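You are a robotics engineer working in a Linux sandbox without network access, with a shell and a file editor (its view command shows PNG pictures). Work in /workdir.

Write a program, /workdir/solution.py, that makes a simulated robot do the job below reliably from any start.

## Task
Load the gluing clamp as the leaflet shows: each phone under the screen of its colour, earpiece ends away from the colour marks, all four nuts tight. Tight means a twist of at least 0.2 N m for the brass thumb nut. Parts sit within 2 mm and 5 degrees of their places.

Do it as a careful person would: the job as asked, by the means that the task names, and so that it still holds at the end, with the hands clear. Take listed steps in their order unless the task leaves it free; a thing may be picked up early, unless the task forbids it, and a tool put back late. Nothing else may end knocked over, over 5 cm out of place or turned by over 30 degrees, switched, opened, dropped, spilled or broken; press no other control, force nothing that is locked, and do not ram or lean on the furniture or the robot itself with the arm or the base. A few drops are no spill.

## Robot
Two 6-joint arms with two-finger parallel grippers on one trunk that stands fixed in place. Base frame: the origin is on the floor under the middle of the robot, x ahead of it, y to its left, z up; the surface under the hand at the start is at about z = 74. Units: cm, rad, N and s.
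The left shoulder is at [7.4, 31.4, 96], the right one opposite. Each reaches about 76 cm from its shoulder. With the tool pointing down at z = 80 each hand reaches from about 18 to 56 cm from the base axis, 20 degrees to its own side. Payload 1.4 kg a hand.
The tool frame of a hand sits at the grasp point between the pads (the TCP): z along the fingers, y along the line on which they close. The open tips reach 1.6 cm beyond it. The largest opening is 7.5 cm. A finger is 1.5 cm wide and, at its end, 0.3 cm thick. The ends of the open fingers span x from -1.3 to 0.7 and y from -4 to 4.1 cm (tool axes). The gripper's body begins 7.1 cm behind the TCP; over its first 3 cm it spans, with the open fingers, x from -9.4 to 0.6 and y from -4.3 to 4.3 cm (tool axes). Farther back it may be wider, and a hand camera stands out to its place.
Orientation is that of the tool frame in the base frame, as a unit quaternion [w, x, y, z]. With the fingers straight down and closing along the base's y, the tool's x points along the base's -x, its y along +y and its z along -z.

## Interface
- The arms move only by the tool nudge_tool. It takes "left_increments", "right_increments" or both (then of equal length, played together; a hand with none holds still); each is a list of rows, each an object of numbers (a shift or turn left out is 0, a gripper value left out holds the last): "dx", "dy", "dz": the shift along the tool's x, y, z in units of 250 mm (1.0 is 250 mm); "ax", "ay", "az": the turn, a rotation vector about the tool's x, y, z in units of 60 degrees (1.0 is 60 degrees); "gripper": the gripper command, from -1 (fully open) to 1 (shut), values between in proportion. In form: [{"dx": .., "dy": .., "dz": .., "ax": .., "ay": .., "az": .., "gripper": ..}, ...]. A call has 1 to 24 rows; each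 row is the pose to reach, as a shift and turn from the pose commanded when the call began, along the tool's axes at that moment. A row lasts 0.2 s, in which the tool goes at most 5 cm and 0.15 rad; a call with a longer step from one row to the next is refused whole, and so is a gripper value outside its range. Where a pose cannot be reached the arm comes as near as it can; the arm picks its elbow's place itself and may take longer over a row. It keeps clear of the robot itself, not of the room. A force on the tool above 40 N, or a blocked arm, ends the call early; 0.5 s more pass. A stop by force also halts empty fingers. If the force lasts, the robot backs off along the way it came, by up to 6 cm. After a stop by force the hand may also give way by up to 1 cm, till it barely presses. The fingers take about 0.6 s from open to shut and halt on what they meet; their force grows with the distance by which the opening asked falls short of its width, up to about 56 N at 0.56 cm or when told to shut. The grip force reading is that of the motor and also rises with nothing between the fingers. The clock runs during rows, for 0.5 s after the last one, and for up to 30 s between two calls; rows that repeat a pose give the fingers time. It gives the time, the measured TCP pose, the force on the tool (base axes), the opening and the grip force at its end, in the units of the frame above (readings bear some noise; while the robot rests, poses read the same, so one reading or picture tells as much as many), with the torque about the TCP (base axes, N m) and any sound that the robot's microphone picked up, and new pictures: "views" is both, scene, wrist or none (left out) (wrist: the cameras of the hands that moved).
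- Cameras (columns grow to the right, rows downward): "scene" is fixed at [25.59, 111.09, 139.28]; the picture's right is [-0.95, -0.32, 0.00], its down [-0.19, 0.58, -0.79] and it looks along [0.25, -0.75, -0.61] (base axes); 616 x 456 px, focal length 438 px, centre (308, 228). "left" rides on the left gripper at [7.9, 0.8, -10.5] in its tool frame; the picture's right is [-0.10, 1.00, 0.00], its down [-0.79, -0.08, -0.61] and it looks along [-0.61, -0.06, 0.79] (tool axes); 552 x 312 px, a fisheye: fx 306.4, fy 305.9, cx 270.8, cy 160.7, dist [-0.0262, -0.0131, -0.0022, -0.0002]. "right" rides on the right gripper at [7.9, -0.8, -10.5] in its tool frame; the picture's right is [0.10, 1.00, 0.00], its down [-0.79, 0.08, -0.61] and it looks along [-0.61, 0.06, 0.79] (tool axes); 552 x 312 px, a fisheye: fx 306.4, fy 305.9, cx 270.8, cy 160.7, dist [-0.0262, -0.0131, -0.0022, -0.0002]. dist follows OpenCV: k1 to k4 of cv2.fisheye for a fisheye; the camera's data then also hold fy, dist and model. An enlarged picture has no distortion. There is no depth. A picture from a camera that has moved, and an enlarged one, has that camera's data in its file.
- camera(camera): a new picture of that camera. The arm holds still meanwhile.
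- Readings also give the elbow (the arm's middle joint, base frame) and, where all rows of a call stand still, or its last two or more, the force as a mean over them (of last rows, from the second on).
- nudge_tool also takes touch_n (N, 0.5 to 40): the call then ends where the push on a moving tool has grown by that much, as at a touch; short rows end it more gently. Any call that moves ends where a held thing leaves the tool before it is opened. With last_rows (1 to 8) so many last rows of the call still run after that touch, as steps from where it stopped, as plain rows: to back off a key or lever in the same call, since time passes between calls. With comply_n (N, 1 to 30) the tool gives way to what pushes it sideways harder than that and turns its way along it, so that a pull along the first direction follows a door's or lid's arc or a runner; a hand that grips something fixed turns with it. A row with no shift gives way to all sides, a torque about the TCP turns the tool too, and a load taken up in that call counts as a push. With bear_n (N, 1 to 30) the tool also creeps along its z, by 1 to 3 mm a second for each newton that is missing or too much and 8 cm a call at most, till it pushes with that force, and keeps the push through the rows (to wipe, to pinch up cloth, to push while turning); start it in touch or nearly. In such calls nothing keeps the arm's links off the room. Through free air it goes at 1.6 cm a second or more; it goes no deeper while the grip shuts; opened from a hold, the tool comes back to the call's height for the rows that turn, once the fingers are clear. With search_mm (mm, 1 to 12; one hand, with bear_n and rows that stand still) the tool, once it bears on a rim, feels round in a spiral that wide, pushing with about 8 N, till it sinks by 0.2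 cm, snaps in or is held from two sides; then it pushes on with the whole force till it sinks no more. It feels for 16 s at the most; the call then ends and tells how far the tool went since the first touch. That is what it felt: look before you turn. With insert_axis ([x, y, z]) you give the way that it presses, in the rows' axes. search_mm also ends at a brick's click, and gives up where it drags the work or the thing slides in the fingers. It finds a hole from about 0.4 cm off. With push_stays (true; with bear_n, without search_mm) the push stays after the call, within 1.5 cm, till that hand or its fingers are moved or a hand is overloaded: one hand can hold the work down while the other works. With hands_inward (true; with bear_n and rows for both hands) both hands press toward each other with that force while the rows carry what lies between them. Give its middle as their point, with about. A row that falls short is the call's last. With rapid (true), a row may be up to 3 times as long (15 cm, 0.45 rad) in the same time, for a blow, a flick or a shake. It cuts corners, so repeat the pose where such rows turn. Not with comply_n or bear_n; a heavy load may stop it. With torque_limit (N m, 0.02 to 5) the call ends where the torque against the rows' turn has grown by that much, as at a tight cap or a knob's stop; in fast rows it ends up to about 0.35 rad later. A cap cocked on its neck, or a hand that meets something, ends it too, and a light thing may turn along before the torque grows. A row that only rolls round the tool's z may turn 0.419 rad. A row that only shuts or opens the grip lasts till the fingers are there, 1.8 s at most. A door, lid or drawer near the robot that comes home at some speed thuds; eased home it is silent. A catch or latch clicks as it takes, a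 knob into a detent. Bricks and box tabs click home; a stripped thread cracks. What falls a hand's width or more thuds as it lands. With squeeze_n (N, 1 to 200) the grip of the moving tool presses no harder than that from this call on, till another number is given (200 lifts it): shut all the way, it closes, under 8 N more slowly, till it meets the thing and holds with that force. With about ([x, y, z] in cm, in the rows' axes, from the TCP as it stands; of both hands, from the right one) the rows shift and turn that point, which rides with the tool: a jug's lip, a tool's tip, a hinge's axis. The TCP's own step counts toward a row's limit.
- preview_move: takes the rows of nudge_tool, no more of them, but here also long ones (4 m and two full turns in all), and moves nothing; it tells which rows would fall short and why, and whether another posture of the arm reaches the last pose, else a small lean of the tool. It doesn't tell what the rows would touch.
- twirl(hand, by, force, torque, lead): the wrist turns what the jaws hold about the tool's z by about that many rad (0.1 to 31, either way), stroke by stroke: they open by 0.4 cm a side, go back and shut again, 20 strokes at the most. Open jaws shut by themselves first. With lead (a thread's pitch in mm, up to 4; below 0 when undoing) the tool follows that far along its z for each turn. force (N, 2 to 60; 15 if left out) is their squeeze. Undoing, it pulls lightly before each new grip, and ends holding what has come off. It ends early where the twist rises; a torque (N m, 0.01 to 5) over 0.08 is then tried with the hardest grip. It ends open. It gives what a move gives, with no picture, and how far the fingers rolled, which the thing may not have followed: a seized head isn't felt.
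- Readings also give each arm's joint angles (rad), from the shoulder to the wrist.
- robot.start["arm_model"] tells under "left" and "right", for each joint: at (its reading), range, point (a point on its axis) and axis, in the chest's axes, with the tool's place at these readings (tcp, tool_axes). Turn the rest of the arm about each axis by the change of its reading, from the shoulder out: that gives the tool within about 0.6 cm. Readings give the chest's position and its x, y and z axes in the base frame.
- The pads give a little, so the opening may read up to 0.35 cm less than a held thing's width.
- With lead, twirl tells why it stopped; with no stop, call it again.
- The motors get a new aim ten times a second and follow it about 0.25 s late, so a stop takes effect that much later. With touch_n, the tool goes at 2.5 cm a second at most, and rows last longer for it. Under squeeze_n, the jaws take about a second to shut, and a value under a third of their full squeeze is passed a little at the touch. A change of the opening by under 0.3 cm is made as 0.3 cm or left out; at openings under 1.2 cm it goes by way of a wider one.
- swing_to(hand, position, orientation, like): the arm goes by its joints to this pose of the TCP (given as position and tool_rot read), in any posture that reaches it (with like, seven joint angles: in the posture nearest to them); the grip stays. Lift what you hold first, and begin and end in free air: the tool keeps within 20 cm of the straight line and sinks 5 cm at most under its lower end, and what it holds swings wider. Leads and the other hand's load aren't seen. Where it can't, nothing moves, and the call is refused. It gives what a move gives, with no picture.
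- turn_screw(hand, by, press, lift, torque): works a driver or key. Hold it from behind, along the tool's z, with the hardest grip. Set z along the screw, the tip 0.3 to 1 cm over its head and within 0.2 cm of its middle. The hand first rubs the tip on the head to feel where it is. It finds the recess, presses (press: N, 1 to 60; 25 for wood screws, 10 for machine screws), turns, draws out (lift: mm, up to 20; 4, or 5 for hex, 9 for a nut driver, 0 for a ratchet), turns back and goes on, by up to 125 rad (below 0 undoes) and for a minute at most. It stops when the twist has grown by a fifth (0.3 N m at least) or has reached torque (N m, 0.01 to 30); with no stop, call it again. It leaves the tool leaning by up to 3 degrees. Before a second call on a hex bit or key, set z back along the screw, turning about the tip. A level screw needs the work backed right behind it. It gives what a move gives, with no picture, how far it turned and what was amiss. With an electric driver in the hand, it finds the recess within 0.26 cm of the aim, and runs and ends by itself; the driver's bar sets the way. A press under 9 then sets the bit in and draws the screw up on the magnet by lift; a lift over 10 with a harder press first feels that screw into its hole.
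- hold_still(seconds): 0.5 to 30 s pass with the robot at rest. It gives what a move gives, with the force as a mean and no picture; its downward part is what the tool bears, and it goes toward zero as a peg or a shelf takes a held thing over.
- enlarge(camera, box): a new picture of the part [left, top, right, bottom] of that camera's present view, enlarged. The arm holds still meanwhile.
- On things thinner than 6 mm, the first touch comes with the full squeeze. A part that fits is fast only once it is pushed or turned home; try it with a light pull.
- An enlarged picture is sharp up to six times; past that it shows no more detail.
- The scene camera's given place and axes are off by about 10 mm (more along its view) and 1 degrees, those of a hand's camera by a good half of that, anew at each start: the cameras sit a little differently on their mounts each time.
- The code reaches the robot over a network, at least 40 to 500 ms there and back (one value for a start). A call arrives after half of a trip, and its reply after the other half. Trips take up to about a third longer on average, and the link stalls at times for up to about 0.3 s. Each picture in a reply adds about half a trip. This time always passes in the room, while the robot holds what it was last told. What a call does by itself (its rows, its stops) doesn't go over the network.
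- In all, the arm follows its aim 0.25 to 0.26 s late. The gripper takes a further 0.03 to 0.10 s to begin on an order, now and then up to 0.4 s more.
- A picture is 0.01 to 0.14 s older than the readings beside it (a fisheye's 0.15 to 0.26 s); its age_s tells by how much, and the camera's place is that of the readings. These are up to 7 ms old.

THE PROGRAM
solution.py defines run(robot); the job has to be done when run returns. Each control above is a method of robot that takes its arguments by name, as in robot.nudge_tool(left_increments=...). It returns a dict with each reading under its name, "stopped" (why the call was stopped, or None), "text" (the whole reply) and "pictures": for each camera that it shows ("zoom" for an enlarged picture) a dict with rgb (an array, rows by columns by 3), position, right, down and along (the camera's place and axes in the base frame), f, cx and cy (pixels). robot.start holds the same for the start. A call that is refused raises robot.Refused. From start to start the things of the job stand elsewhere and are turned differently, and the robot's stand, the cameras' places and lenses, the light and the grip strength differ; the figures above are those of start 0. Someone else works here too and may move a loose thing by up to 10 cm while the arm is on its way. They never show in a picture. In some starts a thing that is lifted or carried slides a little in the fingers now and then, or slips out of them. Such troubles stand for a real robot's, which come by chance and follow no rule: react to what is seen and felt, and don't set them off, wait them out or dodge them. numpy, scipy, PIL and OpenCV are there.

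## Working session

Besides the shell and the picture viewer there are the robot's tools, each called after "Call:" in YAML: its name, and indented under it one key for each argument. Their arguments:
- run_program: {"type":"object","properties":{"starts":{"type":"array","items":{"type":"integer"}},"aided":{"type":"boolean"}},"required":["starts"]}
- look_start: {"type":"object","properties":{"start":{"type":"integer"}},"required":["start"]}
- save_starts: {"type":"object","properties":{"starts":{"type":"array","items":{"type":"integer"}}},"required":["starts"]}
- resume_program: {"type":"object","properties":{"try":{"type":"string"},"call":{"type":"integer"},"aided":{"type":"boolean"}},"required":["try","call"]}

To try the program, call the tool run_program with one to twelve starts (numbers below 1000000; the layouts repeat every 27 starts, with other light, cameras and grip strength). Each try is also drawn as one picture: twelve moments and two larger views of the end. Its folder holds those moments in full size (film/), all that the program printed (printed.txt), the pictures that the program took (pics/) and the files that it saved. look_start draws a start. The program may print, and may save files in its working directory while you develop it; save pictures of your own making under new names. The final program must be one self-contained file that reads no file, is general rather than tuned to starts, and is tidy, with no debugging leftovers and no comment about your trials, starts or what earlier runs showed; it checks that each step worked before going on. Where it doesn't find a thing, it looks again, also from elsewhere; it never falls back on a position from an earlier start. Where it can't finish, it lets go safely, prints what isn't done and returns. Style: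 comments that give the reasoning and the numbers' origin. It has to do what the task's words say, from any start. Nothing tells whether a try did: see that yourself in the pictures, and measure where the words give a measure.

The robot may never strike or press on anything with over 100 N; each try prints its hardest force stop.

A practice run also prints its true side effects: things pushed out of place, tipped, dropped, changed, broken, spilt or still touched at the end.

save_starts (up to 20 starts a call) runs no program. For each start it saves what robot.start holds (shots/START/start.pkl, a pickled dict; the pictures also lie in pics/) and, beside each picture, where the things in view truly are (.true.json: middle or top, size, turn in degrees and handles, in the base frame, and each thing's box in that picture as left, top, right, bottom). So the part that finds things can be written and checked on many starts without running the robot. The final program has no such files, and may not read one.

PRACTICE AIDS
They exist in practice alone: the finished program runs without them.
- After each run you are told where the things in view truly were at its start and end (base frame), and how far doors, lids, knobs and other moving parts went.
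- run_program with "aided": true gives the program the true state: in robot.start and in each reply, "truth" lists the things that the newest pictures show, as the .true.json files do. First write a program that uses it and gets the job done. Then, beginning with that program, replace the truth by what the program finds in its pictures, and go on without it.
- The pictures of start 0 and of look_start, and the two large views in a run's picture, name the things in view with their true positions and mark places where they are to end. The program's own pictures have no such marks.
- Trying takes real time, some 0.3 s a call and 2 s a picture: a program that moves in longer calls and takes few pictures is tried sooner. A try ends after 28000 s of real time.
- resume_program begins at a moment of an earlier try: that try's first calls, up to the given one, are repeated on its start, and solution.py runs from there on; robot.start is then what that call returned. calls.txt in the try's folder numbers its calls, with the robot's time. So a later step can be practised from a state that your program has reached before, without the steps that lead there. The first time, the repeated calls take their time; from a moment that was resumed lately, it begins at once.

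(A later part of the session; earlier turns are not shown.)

```bash
cd /workdir; cat src/80_nuts* src/90_job* dev/wrap.py dev/x6.py
```

```text
# ---------------------------------------------------------------- turning the nuts

NUT_DOWN = PHONE['gold'].thick + SCREEN['gold'].thick + PAD.thick + PLATEN.thick + BAR.thick + NUT.thick
TIGHT = 0.35  # N m: the 0.2 asked, and room for the error of a twist reckoned from the motors


class Nuts(Hands):
    """The far nuts are out of reach of an upright hand, so a tilted one swings round the stud."""

    def stroke(self, nut, widest):
        """The hand's tilt, and its headings over the widest clockwise stroke that it can make round the nut."""
        arm, obstacles, ways = self.left, self.obstacles(nut), []
        centre = shift(*apply(self.bed.T, (*nut.seat[:2, 3], NUT_DOWN)))
        yaws = arm.bearing(centre[:3, 3]) + np.arange(12, -13, -1) * 0.125
        for tilt in STEEP_TILTS:
            costs = np.array([self.pose_cost(arm, centre @ nut_pinch(1.0, yaw, tilt), span(NUT), obstacles)
                              for yaw in yaws])
            ways += [(costs[i:j].max() + (tilt / 0.45) ** 2 + abs(i + j - 25) / 50 - 4 * np.log(j - i - 1), tilt, yaws[i:j])
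                     for i in range(25) for j in range(i + 3, min(i + int(widest / 0.125), 24) + 2)]
        cost, tilt, yaws = min(ways, key=cost_of)
        if cost == np.inf:
            raise Trouble('the hand finds no room to turn a nut')
        note('STROKE', nut.seat[:3, 3], cost, tilt / DEG, (yaws[[0, -1]] - arm.bearing(centre[:3, 3])) / DEG)  # dev
        return tilt, yaws

    def spot_nut(self, nut):
        """Refreshes how far down its stud a nut is."""
        picture = self.left.look(CLOSE_UP)
        self.spot_bed(picture) or self.spot_bed(self.left.look())
        stud = np.sign(nut.seat[:2, 3]) * (STUD_U, STUD_V)
        seen = max((picture.sight(NUT, self.bed.T @ shift(*stud, nut.seat[2, 3] + w), 0.2, (0.1, 0.2, 0.01, 0.01))
                    for w in (0, -0.3, 0.3)), key=lambda s: s.share)
        shown(picture, NUT, seen)  # dev
        note('NUT', seen.share, seen.count, (inv(self.bed.T) @ seen.T)[:3, 3] - (*stud, 0))  # dev
        if seen.share < 0.4:
            raise Trouble('a nut is not made out on its stud')
        nut.T, nut.seat = seen.T, inv(self.bed.T) @ seen.T

    def wind(self, nut, widest, squeeze, enough):
        """Turns a nut on till enough(twist) says so; the squeeze lets the fingers slip before harm is done.

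        Returns the number of strokes.
        """
        arm, (tilt, yaws) = self.left, self.stroke(nut, widest)

        def grasp(yaw, depth=1.0):
            return shift(*nut.T[:3, 3]) @ nut_pinch(depth, yaw, tilt)

        def swing(yaws, depth=1.0):
            aims, _ = arm.lead([arm.solve(grasp(yaw, depth)) for yaw in yaws])
            arm.play(aims + aims[-1:] * 3)
            note('arc', gap(grasp(yaws[-1], depth), arm.T) * [1, 1, 1, 57, 57, 57], arm.reply['left_ft_force'], arm.reply['left_moment'], arm.opening)  # dev
            return arm.reply['left_moment'][2]
        self.travel(arm, arm.within_reach(lifted(grasp(yaws[0]), 3)), opening=span(NUT))
        self.spot_nut(nut)
        arm.go(grasp(yaws[0]), speed=1.0)
        self.spot_nut(nut)
        # A stroke with open fingers shows what the joints' own friction adds to the reading.
        idle = swing(yaws)
        for count in range(1, 60):
            swing(yaws[::-1])
            self.spot_nut(nut)
            arm.relax()
            arm.grip(0, squeeze)
            if not self.holds(arm, NUT):
                raise Trouble('the fingers missed a nut')
            # Aimed a little low, the hand sets the threads into each other and follows them.
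            twist = swing(yaws, 1.12) - idle
            note('TWIST', count, squeeze, twist, arm.reply['left_grip_force'])  # dev
            arm.relax()
            arm.grip(span(NUT))
            if enough(twist):
                self.withdraw(arm)
                return count
        raise Trouble('a nut does not get tight')

    def tighten(self):
        nuts = sorted((t for t in self.things if t.shape is NUT), key=lambda t: -t.seat[0, 3])
        for nut in nuts:
            self.wind(nut, 3.0, 10, lambda twist: twist > 0.15 or nut.seat[2, 3] < NUT_DOWN + 0.15)
            ckpt(self, 'run down')  # dev


# ---------------------------------------------------------------- the job

def leaflet():
    """The leaflet's steps: for each, the parts with their seats in the bed's frame."""
    steps, w = [], 0.0
    for shapes in (PHONE, SCREEN, dict.fromkeys(COLOURS, PAD), dict.fromkeys(COLOURS, PLATEN)):
        w += shapes['gold'].thick
        steps.append([(shapes[colour], shift(0, NEST_V[colour], w)) for colour in COLOURS])
    steps.append([(BAR, flat(side * STUD_U, 0, w + BAR.thick, np.pi / 2)) for side in (-1, 1)])
    # A nut drops 0.8 cm over a stud's tip before the threads meet.
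    steps.append([(NUT, shift(su * STUD_U, sv * STUD_V, STUD_TOP + NUT.thick - 0.8)) for su, sv in CORNERS[::-1]])
    return steps


STEPS = leaflet()
SEATS = [seat for step in STEPS for seat in step]


class Job(Nuts):
    """Decides what to do next from where the things are, so that a mishap is mended like any other state."""

    def seated(self, shape, seat):
        return next((t for t in self.things
                     if t.shape is shape and t.seat is not None and norm((t.seat - seat)[:2, 3]) < 1), None)

    def next_step(self):
        """The number of the first step that is not done, and its free seats."""
        for number, step in enumerate(STEPS):
            free = [(shape, seat) for shape, seat in step if not self.seated(shape, seat)]
            if free:
                return number, free
        return len(STEPS), []

    def stray(self):
        """The topmost of the things that lie on the bed but not in their place."""
        return max((t for t in self.things if t.seat is None and self.bed.covers(t.T[:3, 3])),
                   key=lambda t: t.T[2, 3], default=None)

    def seat_for(self, thing, seats):
        return min((seat for shape, seat in seats if shape is thing.shape),
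                   key=lambda seat: norm((self.bed.T @ seat - thing.T)[:2, 3]))

    def landing(self, shape, seat):
        """Where the hand has to bring a part: bars and nuts to the studs' tips."""
        return self.bed.T @ (lifted(seat, STUD_TOP + shape.thick - seat[2, 3]) if shape in (BAR, NUT) else seat)

    def clear(self, thing, T, margin):
        """Whether the thing would have that much room all round if it lay at T."""
        points = self.obstacles(thing)
        return not Thing(thing.shape, T).covers(points[points[:, 2] > T[2, 3] - thing.shape.thick + 0.3], margin).any()

    def free_spots(self, thing):
        """Poses, in groups by preference, to lay a thing down for a new hold: on a bare stand or on the mat."""
        shape = thing.shape
        yaws = np.arange(0, shape.period or 0.1, np.pi / 6)
        if shape not in (BAR, NUT):
            yield [lifted(T, shape.thick - SCREEN['gold'].thick) @ turn(z=yaw) for T in self.stands
                   for yaw in yaws if abs(np.sin(yaw)) < 0.6]
        for us, vs in (((-13.5,), (0, 9, -9)), ((-14, -8, -3, 1), (20, -20)), ((-14, -8, -3), (25, -25, 31, -31))):
            yield [self.bed.T @ flat(u, v, shape.thick - BED.thick, yaw) for u in us for v in vs for yaw in yaws]

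    def relay(self, thing, seat):
        """The cheapest (cost, arm, hold, spot) to a spot from which the left arm can finish, or None."""
        best, goal = (np.inf,), self.landing(thing.shape, seat)
        arms = [arm for arm in self.arms if self.best_hold(arm, thing, thing.T, thing.T)]
        least = self.best_hold(self.left, thing, goal, goal) if arms else None
        for spots in self.free_spots(thing) if least else ():
            for spot in spots:
                onward = self.clear(thing, spot, 1.5) and self.best_hold(self.left, thing, spot, goal)
                for arm in arms if onward and onward[0] < best[0] else ():
                    way = self.best_hold(arm, thing, thing.T, spot)
                    if way and way[0] + onward[0] < best[0]:
                        best = way[0] + onward[0], arm, *way[1:]
            if best[0] < least[0] + 4:
                break
        return best if best[0] < np.inf else None

    def rake(self, thing):
        """The best (arm, way, end) to push a thing toward where it can be pinched with ease, or None."""
        arm, obstacles, start = self.nearer(thing.T[:3, 3]), self.obstacles(thing), flat(*thing.T[:3, 3], heading(thing.T))

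        def tool(point, tilt):
            point = apply(start, point - (0, 0, thing.shape.thick - 0.2))
            return pose(point) @ tool_axes(arm.bearing(point), tilt) @ shift(*-TIP)

        def awkwardness(T):
            # Where there is no hold yet, the nearer the wrist of a tilted one comes, the better.
            wrists = [apply(T @ pinch(0, -3, yaw, TILTS[-1]), -arm.chain.hand) for yaw in (0, np.pi)]
            beyond = norm((wrists - arm.chain.base)[:, :2]).min() - 53
            hold = self.best_hold(arm, thing, T, T) if beyond < 1 else None
            return min(hold[0], 12) if hold else 14 + max(beyond, 0)
        best = awkwardness(start), None
        for points, poses in shoves(thing.shape):
            for tilt in STEEP_TILTS[2:]:
                way = [tool(point, tilt) for point in points]
                costs = [self.pose_cost(arm, T, 0, obstacles) for T in way]
                if max(costs[:4]) < 1.5:
                    break
            for n in range(1, len(way)):
                end = start @ poses[n]
                if max(costs[:n + 1]) == np.inf or not self.clear(thing, end, min(0.8, 0.3 * n - 0.6)):
                    break
                if n % 2 == 0:
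                    cost = awkwardness(end) + 0.1 * n + 0.2 * max(costs[:n + 1])
                    best = min(best, (cost, (arm, [inv(start) @ T for T in way[:n + 1]], poses[n])), key=cost_of)
        return best[1]

    def place(self, thing, seat, hold, end):
        note('PLAN', thing.shape.name, thing.T[:3, 3], 'to', seat[:3, 3], 'hold', hold[:3, 3], 180 - slope(hold) / DEG, 'roll', slope(end) / DEG)  # dev
        end = inv(self.bed.T) @ end
        # A close look may show that a thing on the bed is in its place after all.
        if self.approach(self.left, thing, hold) and not (
                self.bed.covers(thing.T[:3, 3]) and self.check(self.left.look(CLOSE_UP), thing, seat)):
            self.put(self.left, thing, self.take(self.left, thing, hold), end, seat)

    def move(self, thing, arm, hold, spot):
        note('RELAY', arm.side, thing.shape.name, thing.T[:3, 3], 'to', spot[:3, 3], heading(spot) / DEG, 'hold', hold[:3, 3], 180 - slope(hold) / DEG)  # dev
        if self.approach(arm, thing, hold):
            self.set_down(arm, thing, self.take(arm, thing, hold), spot)

    def shove(self, thing, arm, way, end):
        note('RAKE', arm.side, thing.shape.name, thing.T[:3, 3], heading(thing.T) / DEG, 'by', gap(thing.T, thing.T @ end) * [1, 1, 1, 57, 57, 57], 'from', apply(way[0], TIP), len(way) - 1, 180 - slope(way[0]) / DEG)  # dev
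        planned = thing.T
        self.look_at(thing)
        if norm(gap(planned, thing.T) * (1, 1, 0, 0, 0, 6)) < 1.2:
            self.push(arm, thing, way, end)
            self.look_at(thing)

    def next_things(self, free):
        """The things to deal with next, each with its seat, nearest first."""
        wanted = [t for t in self.things if t.seat is None and any(t.shape is shape for shape, _ in free)]
        # What lies loose on the bed is in the way, and goes first.
        stray = self.stray()
        if stray:
            return [(stray, self.seat_for(stray, free if stray in wanted else SEATS))]
        return [(t, next(seat for shape, seat in free if shape is t.shape))
                for t in sorted(wanted, key=lambda t: norm((t.T - self.bed.T)[:2, 3]))]

    def advance(self, free):
        """Brings one thing to its seat, or else nearer to it."""
        shapes, pairs = [shape for shape, _ in free], self.next_things(free)
        ways = [(self.best_hold(self.left, t, t.T, self.landing(t.shape, seat)), t, seat)
                for t, seat in pairs if t.shape in shapes]
        direct = min(((way[0], t, seat, *way[1:]) for way, t, seat in ways if way), key=cost_of, default=(np.inf,))
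        note('direct cost', direct[0])  # dev
        # An awkward hold is riskier than a second pick.
        for thing, seat in pairs if direct[0] > 2.5 else ():
            way = self.relay(thing, seat)
            if way and way[0] < direct[0] - 1:
                return self.move(thing, *way[1:])
        if direct[0] < np.inf:
            return self.place(*direct[1:])
        if self.missing(shapes):
            self.search(shapes)
            if self.missing(shapes):
                raise Trouble(f'a {shapes[0].kind} is not found')
            return
        for thing, seat in pairs:
            if not thing.followed:
                # From afar it may have been seen wrongly.
                thing.followed = True
                return self.lose(thing)
            way = not self.bed.covers(thing.T[:3, 3]) and self.rake(thing)
            if way:
                return self.shove(thing, *way)
            thing.followed = False
        raise Trouble(f'no hold is found for the {pairs[0][0].shape.name}')

    def take(self, arm, thing, hold):
        """Picks a thing up; a screen leaves its stand behind as an obstacle."""
        held = self.pick(arm, thing, hold)
        place = self.load[2]
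        if thing.shape.kind == 'screen' and abs(place[2, 3] - self.level - thing.shape.top) < 0.4 and not any(
                norm((place - T)[:2, 3]) < 3 for T in self.stands):
            self.stands.append(place)
        return held

    def recover(self):
        """Frees the hands: what is still held goes back to where it lay, what has fallen is looked for."""
        if self.load:
            arm, thing, place = self.load
            try:
                if self.holds(arm, thing.shape):
                    held = inv(arm.T) @ thing.T
                    self.withdraw(arm, 2)
                    self.set_down(arm, thing, held, place)
            except Trouble as trouble:
                print('While laying it back:', trouble)
        for arm in self.arms:
            with suppress(Trouble):
                if arm.T[2, 3] < self.level + 11:
                    arm.grip(min(arm.opening + 1.2, 7.5))
                    self.withdraw(arm, self.level + 12 - arm.T[2, 3])
        if self.load:
            thing, self.load = self.load[1], None
            self.lose(thing)

    def inspect(self):
        """Looks over the tops of the stacks. A part that seems out of place loses its seat and so gets a close look."""
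        tops = [thing for thing in self.things if thing.seat is not None and thing.shape not in (BAR, NUT)
                and not any(t.covers(thing.T[:3, 3], 1) and (t.T - thing.T)[2, 3] > 0.1 for t in self.things)]
        for picture in self.tour(*self.view_of(apply(self.bed.T, (-1, 0, 2)), 22, 0)) if tops else ():
            for thing in tops if self.spot_bed(picture) else ():
                seen = picture.sight(thing.shape, thing.T, 0.3, LEVEL, self.over(thing))
                miss = gap(thing.T, seen.T)
                note('INSPECT', thing.shape.name, seen.share, seen.colour, seen.cover, seen.count, miss * [1, 1, 1, 57, 57, 57])  # dev
                shown(picture, thing.shape, seen)  # dev
                if seen.cover > 0.35 and (seen.share < 0.4 or norm(miss[:2]) > 0.25 or abs(miss[5]) > 0.05):
                    thing.seat = None

    def load_bed(self):
        """Works till every part is in its seat."""
        furthest, doubt = 0, False
        for _ in range(120):
            number, free = self.next_step()
            ckpt(self, number)  # dev
            if number == STOP: return  # dev
            if number > furthest:
                furthest, doubt, self.failures = number, True, 0
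            try:
                if doubt and not self.stray():
                    doubt = False
                    self.inspect()
                elif not free:
                    return
                else:
                    self.advance(free)
            except Trouble as trouble:
                print('Trying again:', trouble)
                note('TROUBLE', trouble)  # dev
                if self.failures > 3: raise  # dev
                self.failures, doubt = self.failures + 1, True
                self.recover()


def run(robot):
    job = Job(robot)
    job.survey()
    job.load_bed()


# ---- dev wrapper
import pickle, time, base64, zlib, sys, traceback, io
np.set_printoptions(suppress=True, precision=2, linewidth=220, floatmode='fixed')
LOG = None
NOTES = sys.stdout
RESUME = globals().get('RESUME')
STOP = None
def note(*a):
    print('[%d %.0f]' % (LOG.n, LOG.t) if LOG else '', *[('%.2f' % x if isinstance(x, (float, np.floating)) else x) for x in a], file=NOTES, flush=True)
class Log:
    def __init__(s, robot):
        s.r = robot; s.L = []; s.start = robot.start; s.Refused = robot.Refused; s.n = 0; s.t = 0; s.seen = []; s.base = 0
        s.add('start', {}, robot.start, 0)
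    def add(s, n, k, r, dt):
        pics = {c: dict({a: b for a, b in p.items() if a != 'rgb'}, png=cv2.imencode('.jpg', np.asarray(p['rgb']), [1, 97, cv2.IMWRITE_JPEG_SAMPLING_FACTOR, 0x111111])[1]) for c, p in (r.get('pictures') or {}).items()}
        s.L.append((n, k, dict({a: b for a, b in r.items() if a not in ('pictures', 'text')}, real=dt), pics)); s.t = r.get('time_s', s.t)
    def __getattr__(s, n):
        if n.startswith('__'): raise AttributeError(n)
        f = getattr(s.r, n)
        def g(**k):
            t = time.time()
            try: r = f(**k)
            except s.Refused as e:
                note('REFUSED', n, e); s.n += 1; s.add(n, k, {}, 0); raise
            s.n += 1; s.add(n, k, r, time.time() - t); return r
        return g
    def save(s): pickle.dump(s.L, open('log.pkl', 'wb')); pickle.dump(s.seen, open('seen.pkl', 'wb'))
def shown(p, shape, seen): LOG.seen.append((p.n, shape.name, inv(p.T) @ seen.T, seen.share, inv(p.hand[0][1]) @ p.T, p.opening))
def all_shapes(): return {s.name: s for s in globals().values() if isinstance(s, Shape)} | {s.name: s for s in COUNT}
class Pk(pickle.Pickler):
    def persistent_id(s, o):
        if isinstance(o, Shape): return ('shape', o.name)
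        if isinstance(o, Log): return ('log', 0)
        if isinstance(o, type) and globals().get(o.__name__) is o and not o.__module__.startswith(('scipy', 'numpy')): return ('class', o.__name__)
        if isinstance(o, dict) and 'pictures' in o: return ('dict', {k: v for k, v in o.items() if k != 'pictures'})
class Unpk(pickle.Unpickler):
    def persistent_load(s, p): return all_shapes()[p[1]] if p[0] == 'shape' else LOG if p[0] == 'log' else globals()[p[1]] if p[0] == 'class' else p[1]
def ckpt(H, label=''):
    n = LOG.base + LOG.n
    with open('ck_%d.pkl' % n, 'wb') as f: Pk(f).dump((n, H.__dict__))
    note('CKPT', n, label)
def restore(cls):
    H = cls.__new__(cls); LOG.base, H.__dict__ = Unpk(io.BytesIO(zlib.decompress(base64.b64decode(RESUME)))).load(); return H
real_run = globals().get('run')
def run(robot):
    global LOG, NOTES
    NOTES = open('notes.txt', 'w')
    LOG = Log(robot); t = time.time(); c = time.process_time()
    try: (globals().get('experiment') or real_run)(LOG)
    except Exception as e: traceback.print_exc(file=NOTES); print('CRASH', repr(e))
    finally:
        note('END real %.0f cpu %.0f' % (time.time() - t, time.process_time() - c)); LOG.save()
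def experiment(robot):
    if RESUME: J = restore(Job)
    else:
        J = Job(robot); J.survey()
    J.load_bed()
    ckpt(J, 'loaded')
    J.tighten()
    nuts = sorted((t for t in J.things if t.shape is NUT), key=lambda t: -t.seat[0, 3])
    for squeeze, most, lim in ((10, 8, 0.12), (20, 4, 0.3), (30, 2, 0.5)):
        for nut in nuts:
            seen = []
            J.wind(nut, 1.3, squeeze, lambda tw: seen.append(tw) or len(seen) >= most or sum(t > lim for t in seen) >= 2)
        ckpt(J, 'round %d' % squeeze)
    J.park(J.left)
```

```bash
cd /workdir; cat src/30_vision*; cat tools/build.sh tools/n.sh tools/ed.py; ls runs
```

```text
# ---------------------------------------------------------------- seeing

def luminance(c):
    return c @ np.array([0.3, 0.5, 0.2], np.float32)


# How much of a tint a colour has; an edge of that tint has more of it inside than outside.
TINTS = {
    'dark': lambda c: -luminance(c),
    'light': luminance,
    'black': lambda c: 0.5 * c.min(-1) - 1.5 * c.max(-1),
    'blue': lambda c: c[..., 2] - c[..., 0],
    'gold': lambda c: c[..., 0] - c[..., 2],
    'red': lambda c: c[..., 0] - 1.5 * c[..., 1],
    'orange': lambda c: np.minimum(c[..., 0] - c[..., 1], 3 * (c[..., 1] - c[..., 2])),
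    'steel': lambda c: 2 * (c[..., 2] - c[..., 1]) + 0.5 * np.minimum(c[..., 1] - c[..., 0], 0),
    'brass': lambda c: np.minimum(c[..., 0], c[..., 1]) * 1.5 - c[..., 2] * 1.2,
}


def mat_colour(pictures):
    """The mat is the greenest of the large, bright, pale areas; it serves as the white balance."""
    c = np.vstack([p.rgb[::3, ::3].reshape(-1, 3) for p in pictures]).astype(float) + 1
    c = c[(c[:, 1] > 80) & (c.min(1) > 0.65 * c.max(1))]
    green = c[:, 1] / c[:, ::2].max(1)
    low, high = np.percentile(green, (70, 95))
    return np.median(c[(green >= low) & (green <= high)], axis=0)


def colour_classes(rgb, mat):
    """Soft memberships, 0 to 1, by hue, saturation and brightness beside the mat's."""
    balanced = (rgb * (np.array([0.89, 1.0, 0.89]) / mat)).astype(np.float32)
    hue, sat, value = cv2.split(cv2.cvtColor(balanced, cv2.COLOR_RGB2HSV))

    def hues(low, high, soft=5):
        return ramp(np.abs(wrap(hue - (low + high) / 2, 360)), (high - low + soft) / 2, (high - low - soft) / 2)
    lit = ramp(value, 0.12, 0.22)
    # Blur thins a phone's rim, but leaves it a cast of over 0.11 where it is gold or blue.
    cast = (balanced[..., 2] - balanced[..., 0]) / (balanced[..., 2] + balanced[..., 0] + 0.02)
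    return {
        'warm': ramp(cast, -0.04, -0.1),
        'cool': ramp(cast, 0.05, 0.11),
        'black': ramp(value, 0.52, 0.34) * ramp(sat * value, 0.24, 0.14),
        'dim': ramp(value / cv2.blur(value, (21, 21)).clip(0.05), 0.9, 0.65),
        'mat': ramp(balanced[..., 1] / balanced[..., ::2].mean(2).clip(0.01), 1.04, 1.09) * ramp(sat, 0.45, 0.3) * lit,
        'red': hues(-25, 5) * ramp(sat, 0.2, 0.35) * lit,
        'orange': hues(6, 25) * ramp(sat, 0.4, 0.55) * lit,
        'gold': hues(21, 60) * ramp(sat, 0.22, 0.38) * lit,
        'blue': hues(195, 245) * ramp(sat, 0.35, 0.5) * lit,
        'brass': np.maximum(hues(30, 72) * ramp(sat, 0.25, 0.4) * lit, ramp(value, 1.35, 1.5)),
    }


class Sighting:
    """A fitted pose with its covariance, and the share and number of edge points that agree."""

    def __init__(self, T, spread, share=0.0, count=0):
        self.T, self.spread, self.share, self.count = T, spread, share, count
        self.colour = self.cover = self.merit = 0.0


class Picture:
    """A hand camera's picture. T is the camera's pose; `hand` lists (solid, pose) in the way."""

    def __init__(self, data, T=np.eye(4), mat=None, hand=()):
        self.rgb, self.T, self.mat, self.hand = np.asarray(data['rgb']), T, mat, list(hand)
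        self.f = np.array([data['f'], data.get('fy') or data['f']], float)
        self.centre = np.array([data['cx'], data['cy']], float)
        self.lens = np.r_[data['dist'][::-1], 1] if data.get('model') == 'fisheye' else None
        self.smooth = cv2.GaussianBlur(self.rgb.astype(np.float32), (0, 0), 0.7)

    def pixel(self, points):
        X = apply(inv(self.T), points)
        if self.lens is None:
            return X[..., :2] / np.maximum(X[..., 2:], 1e-3) * self.f + self.centre
        r = np.maximum(norm(X[..., :2]), 1e-9)
        angle = np.minimum(np.arctan2(r, X[..., 2]), 1.4)
        return X[..., :2] * (angle * np.polyval(self.lens, angle ** 2) / r)[..., None] * self.f + self.centre

    def ray(self, pixels):
        d = (pixels - self.centre) / self.f
        if self.lens is not None:
            angle = r = np.maximum(norm(d), 1e-9)
            for _ in range(10):
                angle = r / np.polyval(self.lens, angle ** 2)
            d = d * (np.tan(angle) / r)[..., None]
        return unit(np.c_[d, np.ones(len(d))]) @ self.T[:3, :3].T

    def ground(self, pixel, z):
        eye, ray = self.T[:3, 3], self.ray(np.array([pixel], float))[0]
        return eye + ray * (z - eye[2]) / min(ray[2], -0.3)

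    def colours(self, pixels):
        """Pixel i covers i to i + 1 in the cameras' data, hence the half."""
        at = (pixels - 0.5).astype(np.float32)
        return cv2.remap(self.smooth, at[..., 0], at[..., 1], cv2.INTER_CUBIC, borderMode=cv2.BORDER_REPLICATE)

    def shows(self, points, others=()):
        pixels = self.pixel(points)
        seen = (pixels > 3).all(1) & (pixels < np.array(self.rgb.shape[1::-1]) - 4).all(1)
        for bodies, margin in ((self.hand, 0.15), (others, 0.06)):
            for solid, T in bodies:
                back = inv(T)
                seen[seen] = ~solid.hides(apply(back, self.T[:3, 3]), apply(back, points[seen]), margin, 0.99)
        return seen

    def edges(self, shape, T, reach, others):
        """For each model edge point, the sight line to the best edge within `reach` rad across it."""
        eye = self.T[:3, 3]
        distance = norm(T[:3, 3] - eye)
        step = np.clip(min(6 * distance / self.f[0], 0.1 * shape.half[0]), 0.08, 0.3)
        blur = distance * max(3 / self.f[0], 1.5 * reach)
        points, along, out, tint = shape.edge_points(apply(inv(T), eye), step, blur)
        seen = self.shows(apply(T, points), others)
        if seen.sum() < 8:
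            return None
        points, along, out, tint = points[seen], along[seen], out[seen], tint[seen]
        X, d = apply(T, points), along @ T[:3, :3].T
        across = unit(np.cross(X - eye, d))
        across *= np.sign((across * (out @ T[:3, :3].T)).sum(1))[:, None]
        at = self.pixel(X)
        tangent = unit(self.pixel(X + 1e-3 * d) - at)
        normal = tangent[:, ::-1] * (-1, 1)
        gain = ((self.pixel(X + 1e-4 * norm(X - eye)[:, None] * across) - at) * normal).sum(1) / 1e-4
        normal *= np.sign(gain)[:, None]
        width = np.clip(reach * np.median(np.abs(gain)), 2, 45)
        offsets = np.arange(-int(width) - 3, int(width) + 4.0)
        profile = np.mean([self.colours((at + s * tangent)[:, None] + offsets[:, None] * normal[:, None])
                           for s in (-1.2, 0, 1.2)], axis=0)
        change = norm(profile[:, 2:] - profile[:, :-2])
        contrast = change.copy()
        for name in set(tint) - {'any'}:
            amount = TINTS[name](profile[tint == name])
            contrast[tint == name] = amount[:, :-2] - amount[:, 2:]
        contrast, middle, offsets = contrast[:, 1:-1], change[:, 1:-1], offsets[2:-2]
        # An edge is a peak of colour change with the right sense, above the grain of 4 grey levels.
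        peak = (middle >= change[:, :-2]) & (middle > change[:, 2:]) & (contrast > np.maximum(4, 0.2 * middle))
        merit = peak * np.sqrt(np.abs(contrast)) * np.exp(-0.5 * (offsets / width) ** 2)
        i, j = np.arange(len(at)), merit.argmax(1)
        a, b, c = change[i, j], change[i, j + 1], change[i, j + 2]
        offset = offsets[j] + np.clip(0.5 * (a - c) / np.minimum(a - 2 * b + c, -1e-6), -0.5, 0.5)
        weight = (merit[i, j] > 0) * np.clip(contrast[i, j] / 15, 0, 1)
        return points, along, self.ray(at + offset[:, None] * normal), np.abs(gain), weight

    def colour_score(self, shape, T, others):
        """Agreement of the patches with their colour classes, -1 to 1, and the share of them in view."""
        total, weights, cover = 0.0, 1e-9, []
        for colour, weight, points in shape.patches:
            points = apply(T, points)
            seen = self.shows(points, others)
            cover.append(seen.mean())
            if seen.any() and colour != 'dim':
                member = colour_classes(self.colours(self.pixel(points[seen])[None]), self.mat)[colour]
                total += weight * seen.mean() * (2 * member.mean() - 1)
                weights += abs(weight) * seen.mean()
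        return total / weights, np.mean(cover)

    def right_way_round(self, shape, T, others):
        """Above 0 where a screen's slot and button are at the ends where the pose has them, below 0 if swapped."""
        a, b = shape.half
        u, v = np.meshgrid(np.linspace(0.78 * a, 0.98 * a, 20), np.linspace(-0.6 * b, 0.6 * b, 45))
        slot = np.hypot(u - 0.886 * a, (np.abs(v) - 0.24 * b).clip(0))
        ring = np.hypot(u - 0.879 * a, v) - 0.15 * b
        score = 0.0
        for end in (-1, 1):
            points = apply(T, np.stack([end * u, v, 0 * u], -1))
            if self.shows(points.reshape(-1, 3), others).all():
                colours = self.colours(self.pixel(points))
                # The edges across the screen drop out with the median along them.
                ink = norm(colours - np.median(colours, axis=0)).astype(np.float32)
                fits = [cv2.matchTemplate(ink, np.exp(-(d[2:-2, 2:-2] / 0.12) ** 2).astype(np.float32),
                                          cv2.TM_CCOEFF_NORMED).max() for d in (slot, ring)]
                score += end * (fits[0] - fits[1])
        return score

    def sight(self, shape, T, reach, trust, others=()):
        found = fit([self], shape, T, reach, trust, others)
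        found.colour, found.cover = self.colour_score(shape, found.T, others)
        found.merit = (found.share + found.colour) / 2
        return found

    def candidates(self, shape, plane, radius, most, others=(), yaws=None):
        """Poses in a plane where the shape's colour patches match best, best first."""
        cell, size = 0.3, norm(shape.half) + 1.7
        k, n = int(size / cell) + 1, int((radius + size) / cell) + 1
        axis = np.arange(-n, n + 1) * cell
        points = apply(plane, np.stack(np.meshgrid(axis, axis, 0), -1).reshape(-1, 3))
        seen = self.shows(points, others).reshape(len(axis), -1)
        classes = colour_classes(self.colours(self.pixel(points).reshape(len(axis), -1, 2)), self.mat)
        maps = {colour: ((2 * classes[colour] - 1) * seen).astype(np.float32) for colour, _, _ in shape.patches}
        if yaws is None:
            # Steps that move the far corner by about 0.6 cm.
            yaws = np.linspace(0, shape.period, int(shape.period * size / 0.7) + 1, endpoint=False)
        scores = np.zeros((len(yaws), 2 * (n - k) + 1, 2 * (n - k) + 1), np.float32)
        for score, yaw in zip(scores, yaws):
            kernels = {colour: np.zeros((2 * k + 1, 2 * k + 1), np.float32) for colour in maps}
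            for colour, weight, spots in shape.patches:
                column, row = (np.round(apply(turn(z=yaw), spots)[:, :2] / cell).astype(int) + k).T
                np.add.at(kernels[colour], (row, column), weight / len(spots))
            for colour in maps:
                score += cv2.matchTemplate(maps[colour], kernels[colour], cv2.TM_CCORR)
        best, which = scores.max(0) / sum(abs(w) for _, w, _ in shape.patches), scores.argmax(0)
        found = []
        while len(found) < most and best.max() > 0.3:
            row, column = map(int, np.unravel_index(best.argmax(), best.shape))
            found.append(plane @ flat(axis[column + k], axis[row + k], 0, yaws[which[row, column]]))
            cv2.circle(best, (column, row), int(min(2.5, 1.6 * shape.half.min()) / cell), -1, -1)
        return found


def fit(pictures, shape, T, reach, trust, others=()):
    """Moves the pose T till the shape's edges lie on those in the pictures.

    `reach` is how far off they may be at first, in cm. `trust` is the guess's spread: sideways and
    in height in cm, in slope and in heading in rad.
    """
    guess, prior = T, np.diag(np.repeat(trust, (2, 1, 2, 1)) ** -2.0)
    angle = reach / norm(T[:3, 3] - pictures[0].T[:3, 3])
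    while True:
        found = [(p, p.edges(shape, T, angle, others)) for p in pictures]
        found = [(np.tile(p.T[:3, 3], (len(e[0]), 1)), *e) for p, e in found if e]
        if not found:
            return Sighting(guess, np.linalg.inv(prior))
        eye, points, along, rays, gain, weight = map(np.concatenate, zip(*found))
        for i in range(6):
            X = apply(T, points)
            normal = unit(np.cross(rays, along @ T[:3, :3].T)) * (gain / norm(X - eye))[:, None]
            error = (normal * (X - eye)).sum(1)
            J = np.c_[normal, np.cross(X - T[:3, 3], normal)]
            # Points that disagree lose their say as the limit, in pixels, shrinks.
            limit = np.maximum(0.6 * 0.7 ** i * angle * gain, 0.6)
            w = weight / (1 + (error / limit) ** 2) ** 2 / (2 * limit) ** 2
            spread = np.linalg.inv(J.T @ (J * w[:, None]) + prior)
            T = moved(T, -spread @ (J.T @ (w * error) + prior @ gap(guess, T)))
        if angle < 0.005:
            good = (weight > 0) & (np.abs(error) < np.maximum(1.0, 0.025 * gain / norm(X - eye)))
            return Sighting(T, spread, good.mean(), good.sum())
        angle /= 2
#!/bin/bash
# [CK=runs/x/ck_N.pkl] build.sh [experiment.py] : dev build;  build.sh final : final build
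cd /workdir
if [ "$1" = final ]; then cat src/[0-9]*.py | grep -v '# dev$' > solution.py
else ( cat src/[0-9]*.py; [ -n "$CK" ] && python3 -c "import sys,zlib,base64;print('RESUME =',base64.b64encode(zlib.compress(open(sys.argv[1],'rb').read())))" $CK; cat dev/wrap.py "$@" ) > solution.py; fi
python3 -m py_compile solution.py && wc -l solution.py
#!/bin/bash
# n.sh RUN [from to] : notes without the bulk
f=/workdir/runs/$1/notes.txt
if [ -z "$2" ]; then grep -E "PLAN|RELAY|RAKE|TROUBLE|END|Error|STROKE" $f | cut -c1-${W:-130}
else awk -v a=$2 -v b=$3 '/^\[[0-9]+ [0-9]+\]/{n=substr($1,2)+0} n>=a&&n<=b' $f | grep -vE "${X:-spot\?|pulse|CKPT| go (left|right)}" | cut -c1-${W:-150}; fi
def P(n):
    import glob
    return glob.glob(f'/workdir/src/{n}*.py')[0] if isinstance(n,int) else n
def sub(path, old, new):
    path=P(path); s=open(path).read(); assert s.count(old)==1,(path,old[:60],s.count(old)); open(path,'w').write(s.replace(old,new))
def cut(path, a, b, new):
    path=P(path); s=open(path).read(); assert s.count(a)==1,(path,a[:60],s.count(a)); i=s.index(a); j=s.index(b,i) if b else len(s); open(path,'w').write(s[:i]+new+s[j:])
001_start0
003_start0
004_start0
005_start0
006_start0
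007_start2
008_start2
009_start0
010_start0
011_start1
011_start11
011_start12
011_start3
012_start1
012_start11
012_start12
012_start3
013_start0
014_start1
014_start12
014_start3
015_start0
015_start1
015_start4
016_start0
016_start4
017_start0
018_start0
018_start1
018_start12
018_start2
018_start6
018_start9
019_start1
019_start12
019_start6
019_start9
```

```bash
cd /workdir; for r in 1 6 9 12; do echo == $r; W=120 tools/n.sh 019_start$r; grep CKPT runs/019_start$r/notes.txt | awk '{printf "%s:%s ", $4,$5}'; echo; done
```

```text
== 1
[82 233] PLAN gold phone [34.45 35.07 74.83] to [0.00 0.00 0.62] hold [-1.15  0.00  1.18] 0.00 roll 0.00
[115 297] PLAN white phone [34.54 44.14 74.65] to [0.00 8.40 0.62] hold [-1.40  0.00  1.18] 8.00 roll 0.28
[148 343] PLAN blue phone [34.43 56.54 74.89] to [ 0.00 -8.40  0.62] hold [-1.15  0.00  1.15] 16.00 roll 0.16
[184 402] PLAN white screen [32.44 -7.09 75.34] to [0.00 8.40 0.92] hold [-1.65  0.00  1.50] 0.00 roll 0.34
[218 448] PLAN blue screen [ 32.05 -15.96  75.55] to [ 0.00 -8.40  0.92] hold [-1.15  0.00  1.47] 16.00 roll 0.14
[250 493] RELAY right gold screen [ 31.70 -25.15  75.35] to [32.09 -7.19 75.55] -2.71 hold [-1.15  0.00  1.50] 0.00
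[275 535] PLAN gold screen [32.26 -7.29 75.49] to [0.00 0.00 0.92] hold [-1.15  0.00  1.50] 0.00 roll 0.17
[305 583] PLAN pad [50.07 38.07 74.92] to [0.00 8.40 1.72] hold [-1.15  0.00  1.00] 0.00 roll 0.32
[338 630] PLAN pad [55.95 47.27 74.88] to [0.00 0.00 1.72] hold [-1.15  0.00  0.97] 16.00 roll 0.19
[372 684] RAKE left pad [51.92 58.93 74.85] 121.39 by [-1.54 -3.32  0.18  0.19  0.64 13.42] from [ 2.60 -4.10 -0.60] 4 2
[384 712] PLAN pad [51.22 56.61 74.81] to [ 0.00 -8.40  1.72] hold [ 1.15 -0.00  0.97] 16.00 roll 0.18
[422 768] PLAN platen [48.70 -7.80 74.90] to [0.00 8.40 2.52] hold [-1.37  0.00  0.92] 23.00 roll 0.40
[470 833] RELAY right platen [ 45.92 -19.42  74.87] to [32.09 -7.19 76.05] -2.71 hold [-1.15  0.00  1.00] 0.00
[493 871] PLAN platen [32.17 -7.23 76.06] to [0.00 0.00 2.52] hold [-1.15  0.00  1.00] 0.00 roll 0.25
[527 924] RELAY right platen [ 48.56 -32.12  74.82] to [32.09 -7.19 76.05] 177.29 hold [ 1.15 -0.00  1.00] 0.00
[551 963] PLAN platen [32.10 -7.18 76.07] to [ 0.00 -8.40  2.52] hold [ 1.40 -0.00  1.00] 8.00 roll 0.20
[595 1027] PLAN bar [35.52 13.78 75.31] to [-3.60  0.00  3.52] hold [-1.43  0.00  0.82] 23.00 roll 0.24
[755 1241] TROUBLE the bar is not made out in the fingers
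[772 1270] PLAN bar [30.89 14.00 75.35] to [-3.60  0.00  3.52] hold [-1.43  0.00  0.82] 23.00 roll 0.24
[817 1335] PLAN bar [44.36 14.20 79.15] to [-3.60  0.00  3.52] hold [-1.43  0.00  0.82] 23.00 roll 0.47
[969 1529] PLAN bar [43.95 14.89 80.01] to [-3.60  0.00  3.52] hold [-1.43  0.00  0.82] 23.00 roll 0.57
[1038 1620] PLAN bar [44.22 14.90 80.12] to [-3.60  0.00  3.52] hold [-1.43  0.00  0.82] 23.00 roll 0.50
[1092 1691] PLAN bar [43.97 13.45 80.06] to [-3.60  0.00  3.52] hold [-1.43  0.00  0.82] 23.00 roll 0.49
[1103 1705] TROUBLE the bar does not lie between the fingers as planned
[1105 1709] PLAN bar [43.91 12.46 80.26] to [-3.60  0.00  3.52] hold [-1.26  0.00  0.75] 29.00 roll 0.57
[1114 1719] TROUBLE the bar does not lie between the fingers as planned
[1116 1722] PLAN bar [43.97 13.74 80.10] to [-3.60  0.00  3.52] hold [-1.43  0.00  0.82] 23.00 roll 0.58
[1301 1984] TROUBLE the bed is not made out
[1315 2008] PLAN bar [43.72 14.84 80.25] to [-3.60  0.00  3.52] hold [-1.26  0.00  0.75] 29.00 roll 1.12
[1329 2038] TROUBLE the bar was not where it had been seen
[1329 2038] END real 2649 cpu 259
82:0 115:0 148:0 182:1 184:1 218:1 250:1 275:1 303:2 305:2 338:2 368:2 372:2 384:2 420:3 422:3 470:3 493:3 527:3 551:3 593:4 595:4 770:4 772:4 817:4 969:4 1038:4 1092:4 1105:4 1116:4 1315:4 
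== 6
[66 173] PLAN white phone [43.17 44.14 74.47] to [0.00 8.40 0.62] hold [-1.40  0.00  1.18] 8.00 roll 0.00
[116 243] PLAN gold phone [42.45 35.19 74.50] to [0.00 0.00 0.62] hold [-1.15  0.00  1.15] 16.00 roll 0.19
[145 278] RELAY left blue phone [44.64 59.10 74.73] to [43.16 39.30 74.58] -61.51 hold [ 1.65 -0.00  1.18] 0.00
[169 315] PLAN blue phone [43.22 39.61 74.81] to [ 0.00 -8.40  0.62] hold [-0.37  0.00  1.10] 23.00 roll 0.02
[210 370] PLAN white screen [41.85 -6.76 75.08] to [0.00 8.40 0.92] hold [-1.90  0.00  1.50] 8.00 roll 0.22
[249 414] PLAN blue screen [ 41.34 -15.91  75.00] to [ 0.00 -8.40  0.92] hold [-0.18  0.00  1.28] 34.00 roll 0.12
[300 473] RELAY right gold screen [ 41.15 -24.78  75.00] to [ 41.47 -15.81  75.18] -31.48 hold [-1.15  0.00  1.50] 0.00
[323 506] PLAN gold screen [ 41.47 -15.92  75.13] to [0.00 0.00 0.92] hold [-2.37  0.00  1.42] 23.00 roll 0.19
[371 564] PLAN pad [58.64 34.83 74.67] to [0.00 8.40 1.72] hold [-1.15  0.00  0.97] 16.00 roll 0.24
[409 607] PLAN pad [58.93 43.81 74.70] to [0.00 0.00 1.72] hold [-1.65  0.00  0.97] 16.00 roll 0.16
[439 649] RAKE left pad [58.49 57.67 74.87] 104.45 by [-7.75 -2.00  0.05  0.00  0.00  0.00] from [-0.00 -4.10 -0.60] 8 3
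[451 677] PLAN pad [51.63 55.79 74.80] to [ 0.00 -8.40  1.72] hold [-0.87  0.00  0.92] 23.00 roll 0.07
[524 758] PLAN pad [56.52  5.44 77.11] to [ 0.00 -8.40  1.72] hold [-0.87  0.00  0.92] 23.00 roll 0.14
[608 835] RELAY right platen [58.09 -7.59 74.61] to [41.40 -6.85 75.67] -1.44 hold [-1.87  0.00  0.92] 23.00
[637 877] PLAN platen [41.24 -6.78 75.71] to [0.00 8.40 2.52] hold [-1.90  0.00  1.00] 8.00 roll 0.18
[717 963] RELAY right platen [ 64.29 -15.70  74.50] to [41.40 -6.85 75.67] -1.44 hold [-2.04  0.00  0.85] 29.00
[746 1004] PLAN platen [40.95 -7.02 75.72] to [0.00 0.00 2.52] hold [-1.15  0.00  0.97] 16.00 roll 0.09
[897 1152] TROUBLE the platen does not land in its place
[912 1175] PLAN platen [40.77 -6.77 75.80] to [0.00 0.00 2.52] hold [-1.65  0.00  0.97] 16.00 roll 0.22
[1053 1303] TROUBLE the platen does not land in its place
[1067 1325] PLAN pad [56.66 13.93 77.06] to [0.00 0.00 1.72] hold [-2.15  0.00  0.97] 16.00 roll 0.16
[1097 1358] PLAN platen [40.68 -6.63 75.79] to [0.00 0.00 2.52] hold [-1.65  0.00  0.97] 16.00 roll 0.04
[1132 1407] RAKE right platen [ 61.47 -30.88  74.55] 84.22 by [-3.98  0.40  0.00  0.00  0.00  0.00] from [ 0.00 -4.25 -0
[1145 1435] RELAY right platen [ 58.67 -30.37  74.46] to [41.40 -6.85 75.67] -1.44 hold [-0.65  0.00  0.97] 16.00
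[1160 1452] TROUBLE the fingers did not get down beside the platen
[1166 1468] RAKE right platen [ 58.96 -30.75  74.16] 84.71 by [-1.99  0.18  0.04  0.00  0.00  0.00] from [-0.00 -4.25 -0
[1180 1501] RELAY right platen [ 57.95 -30.42  74.46] to [41.40 -6.85 75.67] -1.44 hold [-2.15  0.00  0.97] 16.00
[1206 1539] PLAN platen [41.33 -7.09 75.75] to [ 0.00 -8.40  2.52] hold [-1.37  0.00  0.92] 23.00 roll 0.11
[1243 1587] PLAN bar [44.32 14.07 74.71] to [-3.60  0.00  3.52] hold [-1.43  0.00  0.82] 23.00 roll 0.20
[1424 1760] TROUBLE the bar does not land in its place
[1438 1781] PLAN bar [44.20 13.95 75.03] to [-3.60  0.00  3.52] hold [-1.43  0.00  0.82] 23.00 roll 0.07
[1572 1903] TROUBLE the bar does not land in its place
[1586 1924] PLAN bar [39.89 14.26 74.81] to [-3.60  0.00  3.52] hold [-1.43  0.00  0.82] 23.00 roll 0.05
[1713 2044] PLAN bar [44.16 14.63 75.03] to [3.60 0.00 3.52] hold [-0.12  0.00  0.68] 34.00 roll 7.56
[1856 2194] TROUBLE the bar does not land in its place
[1871 2218] PLAN bar [44.45 14.97 75.24] to [3.60 0.00 3.52] hold [-2.26  0.00  0.75] 29.00 roll 8.03
[1873 2224] PLAN bar [44.29  5.28 75.49] to [3.60 0.00 3.52] hold [-1.12  0.00  0.68] 34.00 roll 8.03
[2023 2390] TROUBLE the bar does not land in its place
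[2041 2418] PLAN bar [44.37  4.16 75.66] to [3.60 0.00 3.52] hold [-1.12  0.00  0.68] 34.00 roll 8.00
[2177 2556] TROUBLE the bar does not land in its place
[2177 2556] END real 3683 cpu 320
66:0 116:0 145:0 169:0 208:1 210:1 249:1 300:1 323:1 369:2 371:2 409:2 435:2 439:2 451:2 524:2 606:3 608:3 637:3 717:3 746:3 910:3 912:3 1065:3 1067:2 1097:3 1127:3 1132:3 1145:3 1162:3 1166:3 1180:3 1206:3 1241:4 1243:4 1436:4 1438:4 1584:4 1586:4 1713:4 1869:4 1871:4 1873:4 2039:4 2041:4 
== 9
[68 183] PLAN gold phone [40.25 49.21 74.72] to [0.00 0.00 0.62] hold [-1.65  0.00  1.18] 0.00 roll 0.00
[99 238] PLAN white phone [40.25 58.41 74.74] to [0.00 8.40 0.62] hold [-1.40  0.00  1.18] 8.00 roll 0.21
[130 279] PLAN blue phone [41.25 67.30 74.81] to [ 0.00 -8.40  0.62] hold [-1.15  0.00  1.15] 16.00 roll 0.06
[159 320] PLAN white screen [38.60  7.06 75.37] to [0.00 8.40 0.92] hold [-1.40  0.00  1.50] 8.00 roll 1.26
[183 353] PLAN blue screen [38.03 -2.06 75.48] to [ 0.00 -8.40  0.92] hold [-1.40  0.00  1.50] 8.00 roll 0.08
[219 399] PLAN gold screen [ 37.52 -11.05  75.47] to [0.00 0.00 0.92] hold [-1.15  0.00  1.47] 16.00 roll 0.25
[253 442] PLAN pad [56.47 48.40 74.94] to [0.00 8.40 1.72] hold [ 1.15 -0.00  0.97] 16.00 roll 0.13
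[278 475] PLAN pad [56.89 57.41 75.01] to [0.00 0.00 1.72] hold [ 2.37 -0.00  0.92] 23.00 roll 0.09
[307 514] RAKE left pad [62.55 69.68 75.12] 127.89 by [ 2.49 -3.21 -0.01  0.80  0.52 63.20] from [ 7.10  1.70 -0.60] 10 
[319 543] RAKE left pad [63.28 69.07 74.82] 130.63 by [ 2.64 -3.09  0.01  0.36  0.45 63.20] from [ 7.10  1.70 -0.60] 10 
[332 572] RAKE left pad [62.52 68.23 74.70] 134.41 by [ 2.84 -2.90 -0.01  0.75  0.54 63.20] from [ 7.10  1.70 -0.60] 10 
[334 574] RAKE left pad [63.46 69.25 75.01] 134.58 by [ 2.85 -2.90 -0.00  0.02 -0.01 63.20] from [ 7.10  1.70 -0.60] 10 
[346 601] RAKE left pad [63.23 68.68 74.39] 138.63 by [ 3.05 -2.69 -0.03  1.16  0.73 63.19] from [ 7.10  1.70 -0.60] 10 
[358 627] RAKE left pad [64.05 68.57 74.83] 143.04 by [ 2.41 -2.27 -0.00 -0.01 -0.11 50.56] from [ 7.10  1.70 -0.60] 8 4
[370 653] RAKE left pad [64.87 68.10 74.83] 148.66 by [ 2.62 -2.03  0.00  0.14  0.25 50.56] from [ 7.10  1.70 -0.60] 8 4
[383 680] RAKE left pad [65.51 68.26 74.79] 156.28 by [ 2.02 -1.50 -0.13  2.29 -0.19 37.85] from [ 7.10  1.70 -0.60] 6 4
[396 708] RAKE left pad [66.95 67.69 74.82] 172.61 by [ 1.52 -0.76 -0.02  0.42  0.23 25.28] from [ 7.10  1.70 -0.60] 4 4
[409 733] TROUBLE no hold is found for the pad
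[417 748] TROUBLE no hold is found for the pad
[429 770] TROUBLE no hold is found for the pad
[437 786] TROUBLE no hold is found for the pad
[445 801] TROUBLE no hold is found for the pad
[445 801] END real 885 cpu 131
68:0 99:0 130:0 157:1 159:1 183:1 219:1 251:2 253:2 278:2 307:2 319:2 332:2 334:2 346:2 358:2 370:2 383:2 396:2 409:2 411:2 413:2 417:2 419:2 421:2 429:2 431:2 433:2 437:2 439:2 441:2 445:2 
== 12
[48 147] PLAN gold phone [46.22 36.29 74.37] to [0.00 0.00 0.62] hold [-1.37  0.00  1.10] 23.00 roll 0.00
[197 298] TROUBLE the gold phone does not land in its place
[211 322] PLAN gold phone [46.13 36.47 74.90] to [0.00 0.00 0.62] hold [-1.37  0.00  1.10] 23.00 roll 0.21
[248 367] PLAN white phone [46.08 45.43 74.37] to [0.00 8.40 0.62] hold [-0.37  0.00  1.10] 23.00 roll 0.05
[283 412] PLAN blue phone [45.86 58.77 74.51] to [ 0.00 -8.40  0.62] hold [0.32 0.00 0.96] 34.00 roll 0.19
[351 498] PLAN white screen [46.94 -5.86 74.98] to [0.00 8.40 0.92] hold [-0.87  0.00  1.42] 23.00 roll 0.16
[395 552] RELAY right blue screen [ 46.83 -14.92  75.08] to [46.63 -5.85 75.38] 0.63 hold [-1.15  0.00  1.50] 0.00
[409 576] TROUBLE the right arm stopped: stopped in row 4 (right hand): the held thing left the tool; the commanded pose
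[419 596] RELAY right blue screen [ 46.80 -14.55  75.08] to [46.63 -5.85 75.38] 0.63 hold [-1.65  0.00  1.50] 0.00
[443 632] PLAN blue screen [46.43 -5.83 75.34] to [ 0.00 -8.40  0.92] hold [-0.18  0.00  1.28] 34.00 roll 0.27
[456 656] TROUBLE the blue screen does not lie between the fingers as planned
[460 664] PLAN blue screen [46.01 -5.79 75.73] to [ 0.00 -8.40  0.92] hold [-0.18  0.00  1.28] 34.00 roll 0.19
[524 739] TROUBLE the bed is not made out
[542 769] PLAN blue screen [46.05 -6.04 75.59] to [ 0.00 -8.40  0.92] hold [-0.18  0.00  1.28] 34.00 roll 0.22
[557 788] TROUBLE the blue screen does not lie between the fingers as planned
[561 796] PLAN blue screen [45.40 -6.07 75.73] to [ 0.00 -8.40  0.92] hold [-0.18  0.00  1.28] 34.00 roll 0.22
[578 822] TROUBLE the fingers missed the blue screen
[578 822] END real 1088 cpu 119
48:0 211:0 211:0 248:0 283:0 349:1 351:1 395:1 416:1 419:1 443:1 458:1 460:1 540:1 542:1 559:1 561:1 
```

```bash
cd /workdir; cat tmp/band2.py; cat tmp/ck.py; cat tools/lp.py | head -30; ls tmp | head -80
```

```text
exec(open('tmp/band.py').read().split("if __name__")[0])
for run in sys.argv[1:]:
    E=edges(run); print(run)
    for j,bins in ((1,(10,35,45,52,70)),(2,(10,32,38,44,70))):
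      for name,m in (('free',E[:,4]==0),('load',E[:,4]>5.15)):
        s=' J%d %s'%(j+1,name)
        for a,b in zip(bins,bins[1:]):
            s+=' |%d'%a
            for sg in (-1,1):
                x=E[m&(E[:,1]==j)&(E[:,2]==sg)&(E[:,5]>a)&(E[:,5]<=b),3]
                s+=' %5.2f±%.1f(%2d)'%(np.median(x),x.std(),len(x)) if len(x) else '      -      '
        print(s)
    # pulses: J3 creep against the offset before
    P=[(c['i'],c['op'],(c['a0']-c['q0'])[2]/DEG,(c['A'][0]-c['q0'])[3]/DEG,(c['q']-c['q0'])[2]/DEG,(c['q']-c['q0'])[1]/DEG) for c in series(run) if len(c['A'])==3 and abs(c['A'][-1]-c['q0']).max()<.1*DEG]
    P=np.array(P)
    for name,m in (('J4-',P[:,3]<-1),('J4 0',abs(P[:,3])<.3),('J4+',P[:,3]>1)):
        print('  pulse',name,m.sum(),'J3 moves',np.percentile(P[m,4],[10,50,75,90,100]),'J2',np.percentile(P[m,5],[0,50,100]))
exec(open('dev/common.py').read())
exec(open('dev/wrap.py').read())
def note(*a): print(*[('%.2f' % x if isinstance(x, (float, np.floating)) else x) for x in a])
def shown(*a): pass
def load(path):
    H=Job.__new__(Job); n,H.__dict__=Unpk(open(path,'rb')).load(); return H
"usage: lp.py run cols scale idx...  : montage of logged pictures -> tmp/a.png (idx 'all' or a:b)"
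import sys,pickle,numpy as np,cv2,glob
run,cols,sc=sys.argv[1],int(sys.argv[2]),float(sys.argv[3])
L=pickle.load(open(f'/workdir/runs/{run}/log.pkl','rb')); ims=[]; idx=[]
for a in sys.argv[4:]:
    idx+=list(range(len(L))) if a=='all' else list(range(int(a.split(':')[0]),min(len(L),int(a.split(':')[1])+1))) if ':' in a else [int(a)]
for i in idx:
    for k,p in L[i][3].items():
        im=p['rgb'] if 'rgb' in p else cv2.imdecode(p['png'],1)
        im=cv2.resize(np.asarray(im),None,fx=sc,fy=sc,interpolation=cv2.INTER_AREA if sc<1 else cv2.INTER_CUBIC).copy()
        cv2.putText(im,f'{i} {k}',(4,14),0,.5,(255,255,0),1); ims.append(im)
rows=[]
for r in range(0,len(ims),cols):
    R=ims[r:r+cols]; h=max(i.shape[0] for i in R)
    rows.append(np.hstack([np.pad(i,((0,h-i.shape[0]),(0,0),(0,0))) for i in R]))
w=max(r.shape[1] for r in rows)
cv2.imwrite('/workdir/tmp/a.png',np.vstack([np.pad(r,((0,0),(0,w-r.shape[1]),(0,0))) for r in rows])[...,::-1])
O0.pkl
a.png
b.png
band.py
band2.py
bar1.py
bedpar.pkl
c.png
ck.py
crop.py
d.png
e.py
ends.py
err12.pkl
err3.pkl
far.py
g1.py
g2.py
g3.py
g4.py
g5.py
g6.py
g7.py
k1.py
k2.py
k3.py
k4.py
mounts.pkl
n1.py
o.pkl
o1
o12.txt
o2
o3.txt
p1.txt
p2.txt
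p9.py
plan.py
prof
pulses.npy
r1.py
s1.py
s2.py
s3.py
s4.py
src_015
src_018
t.py
t1.py
t2.py
t3.py
t4.py
v1.py
v2.py
```

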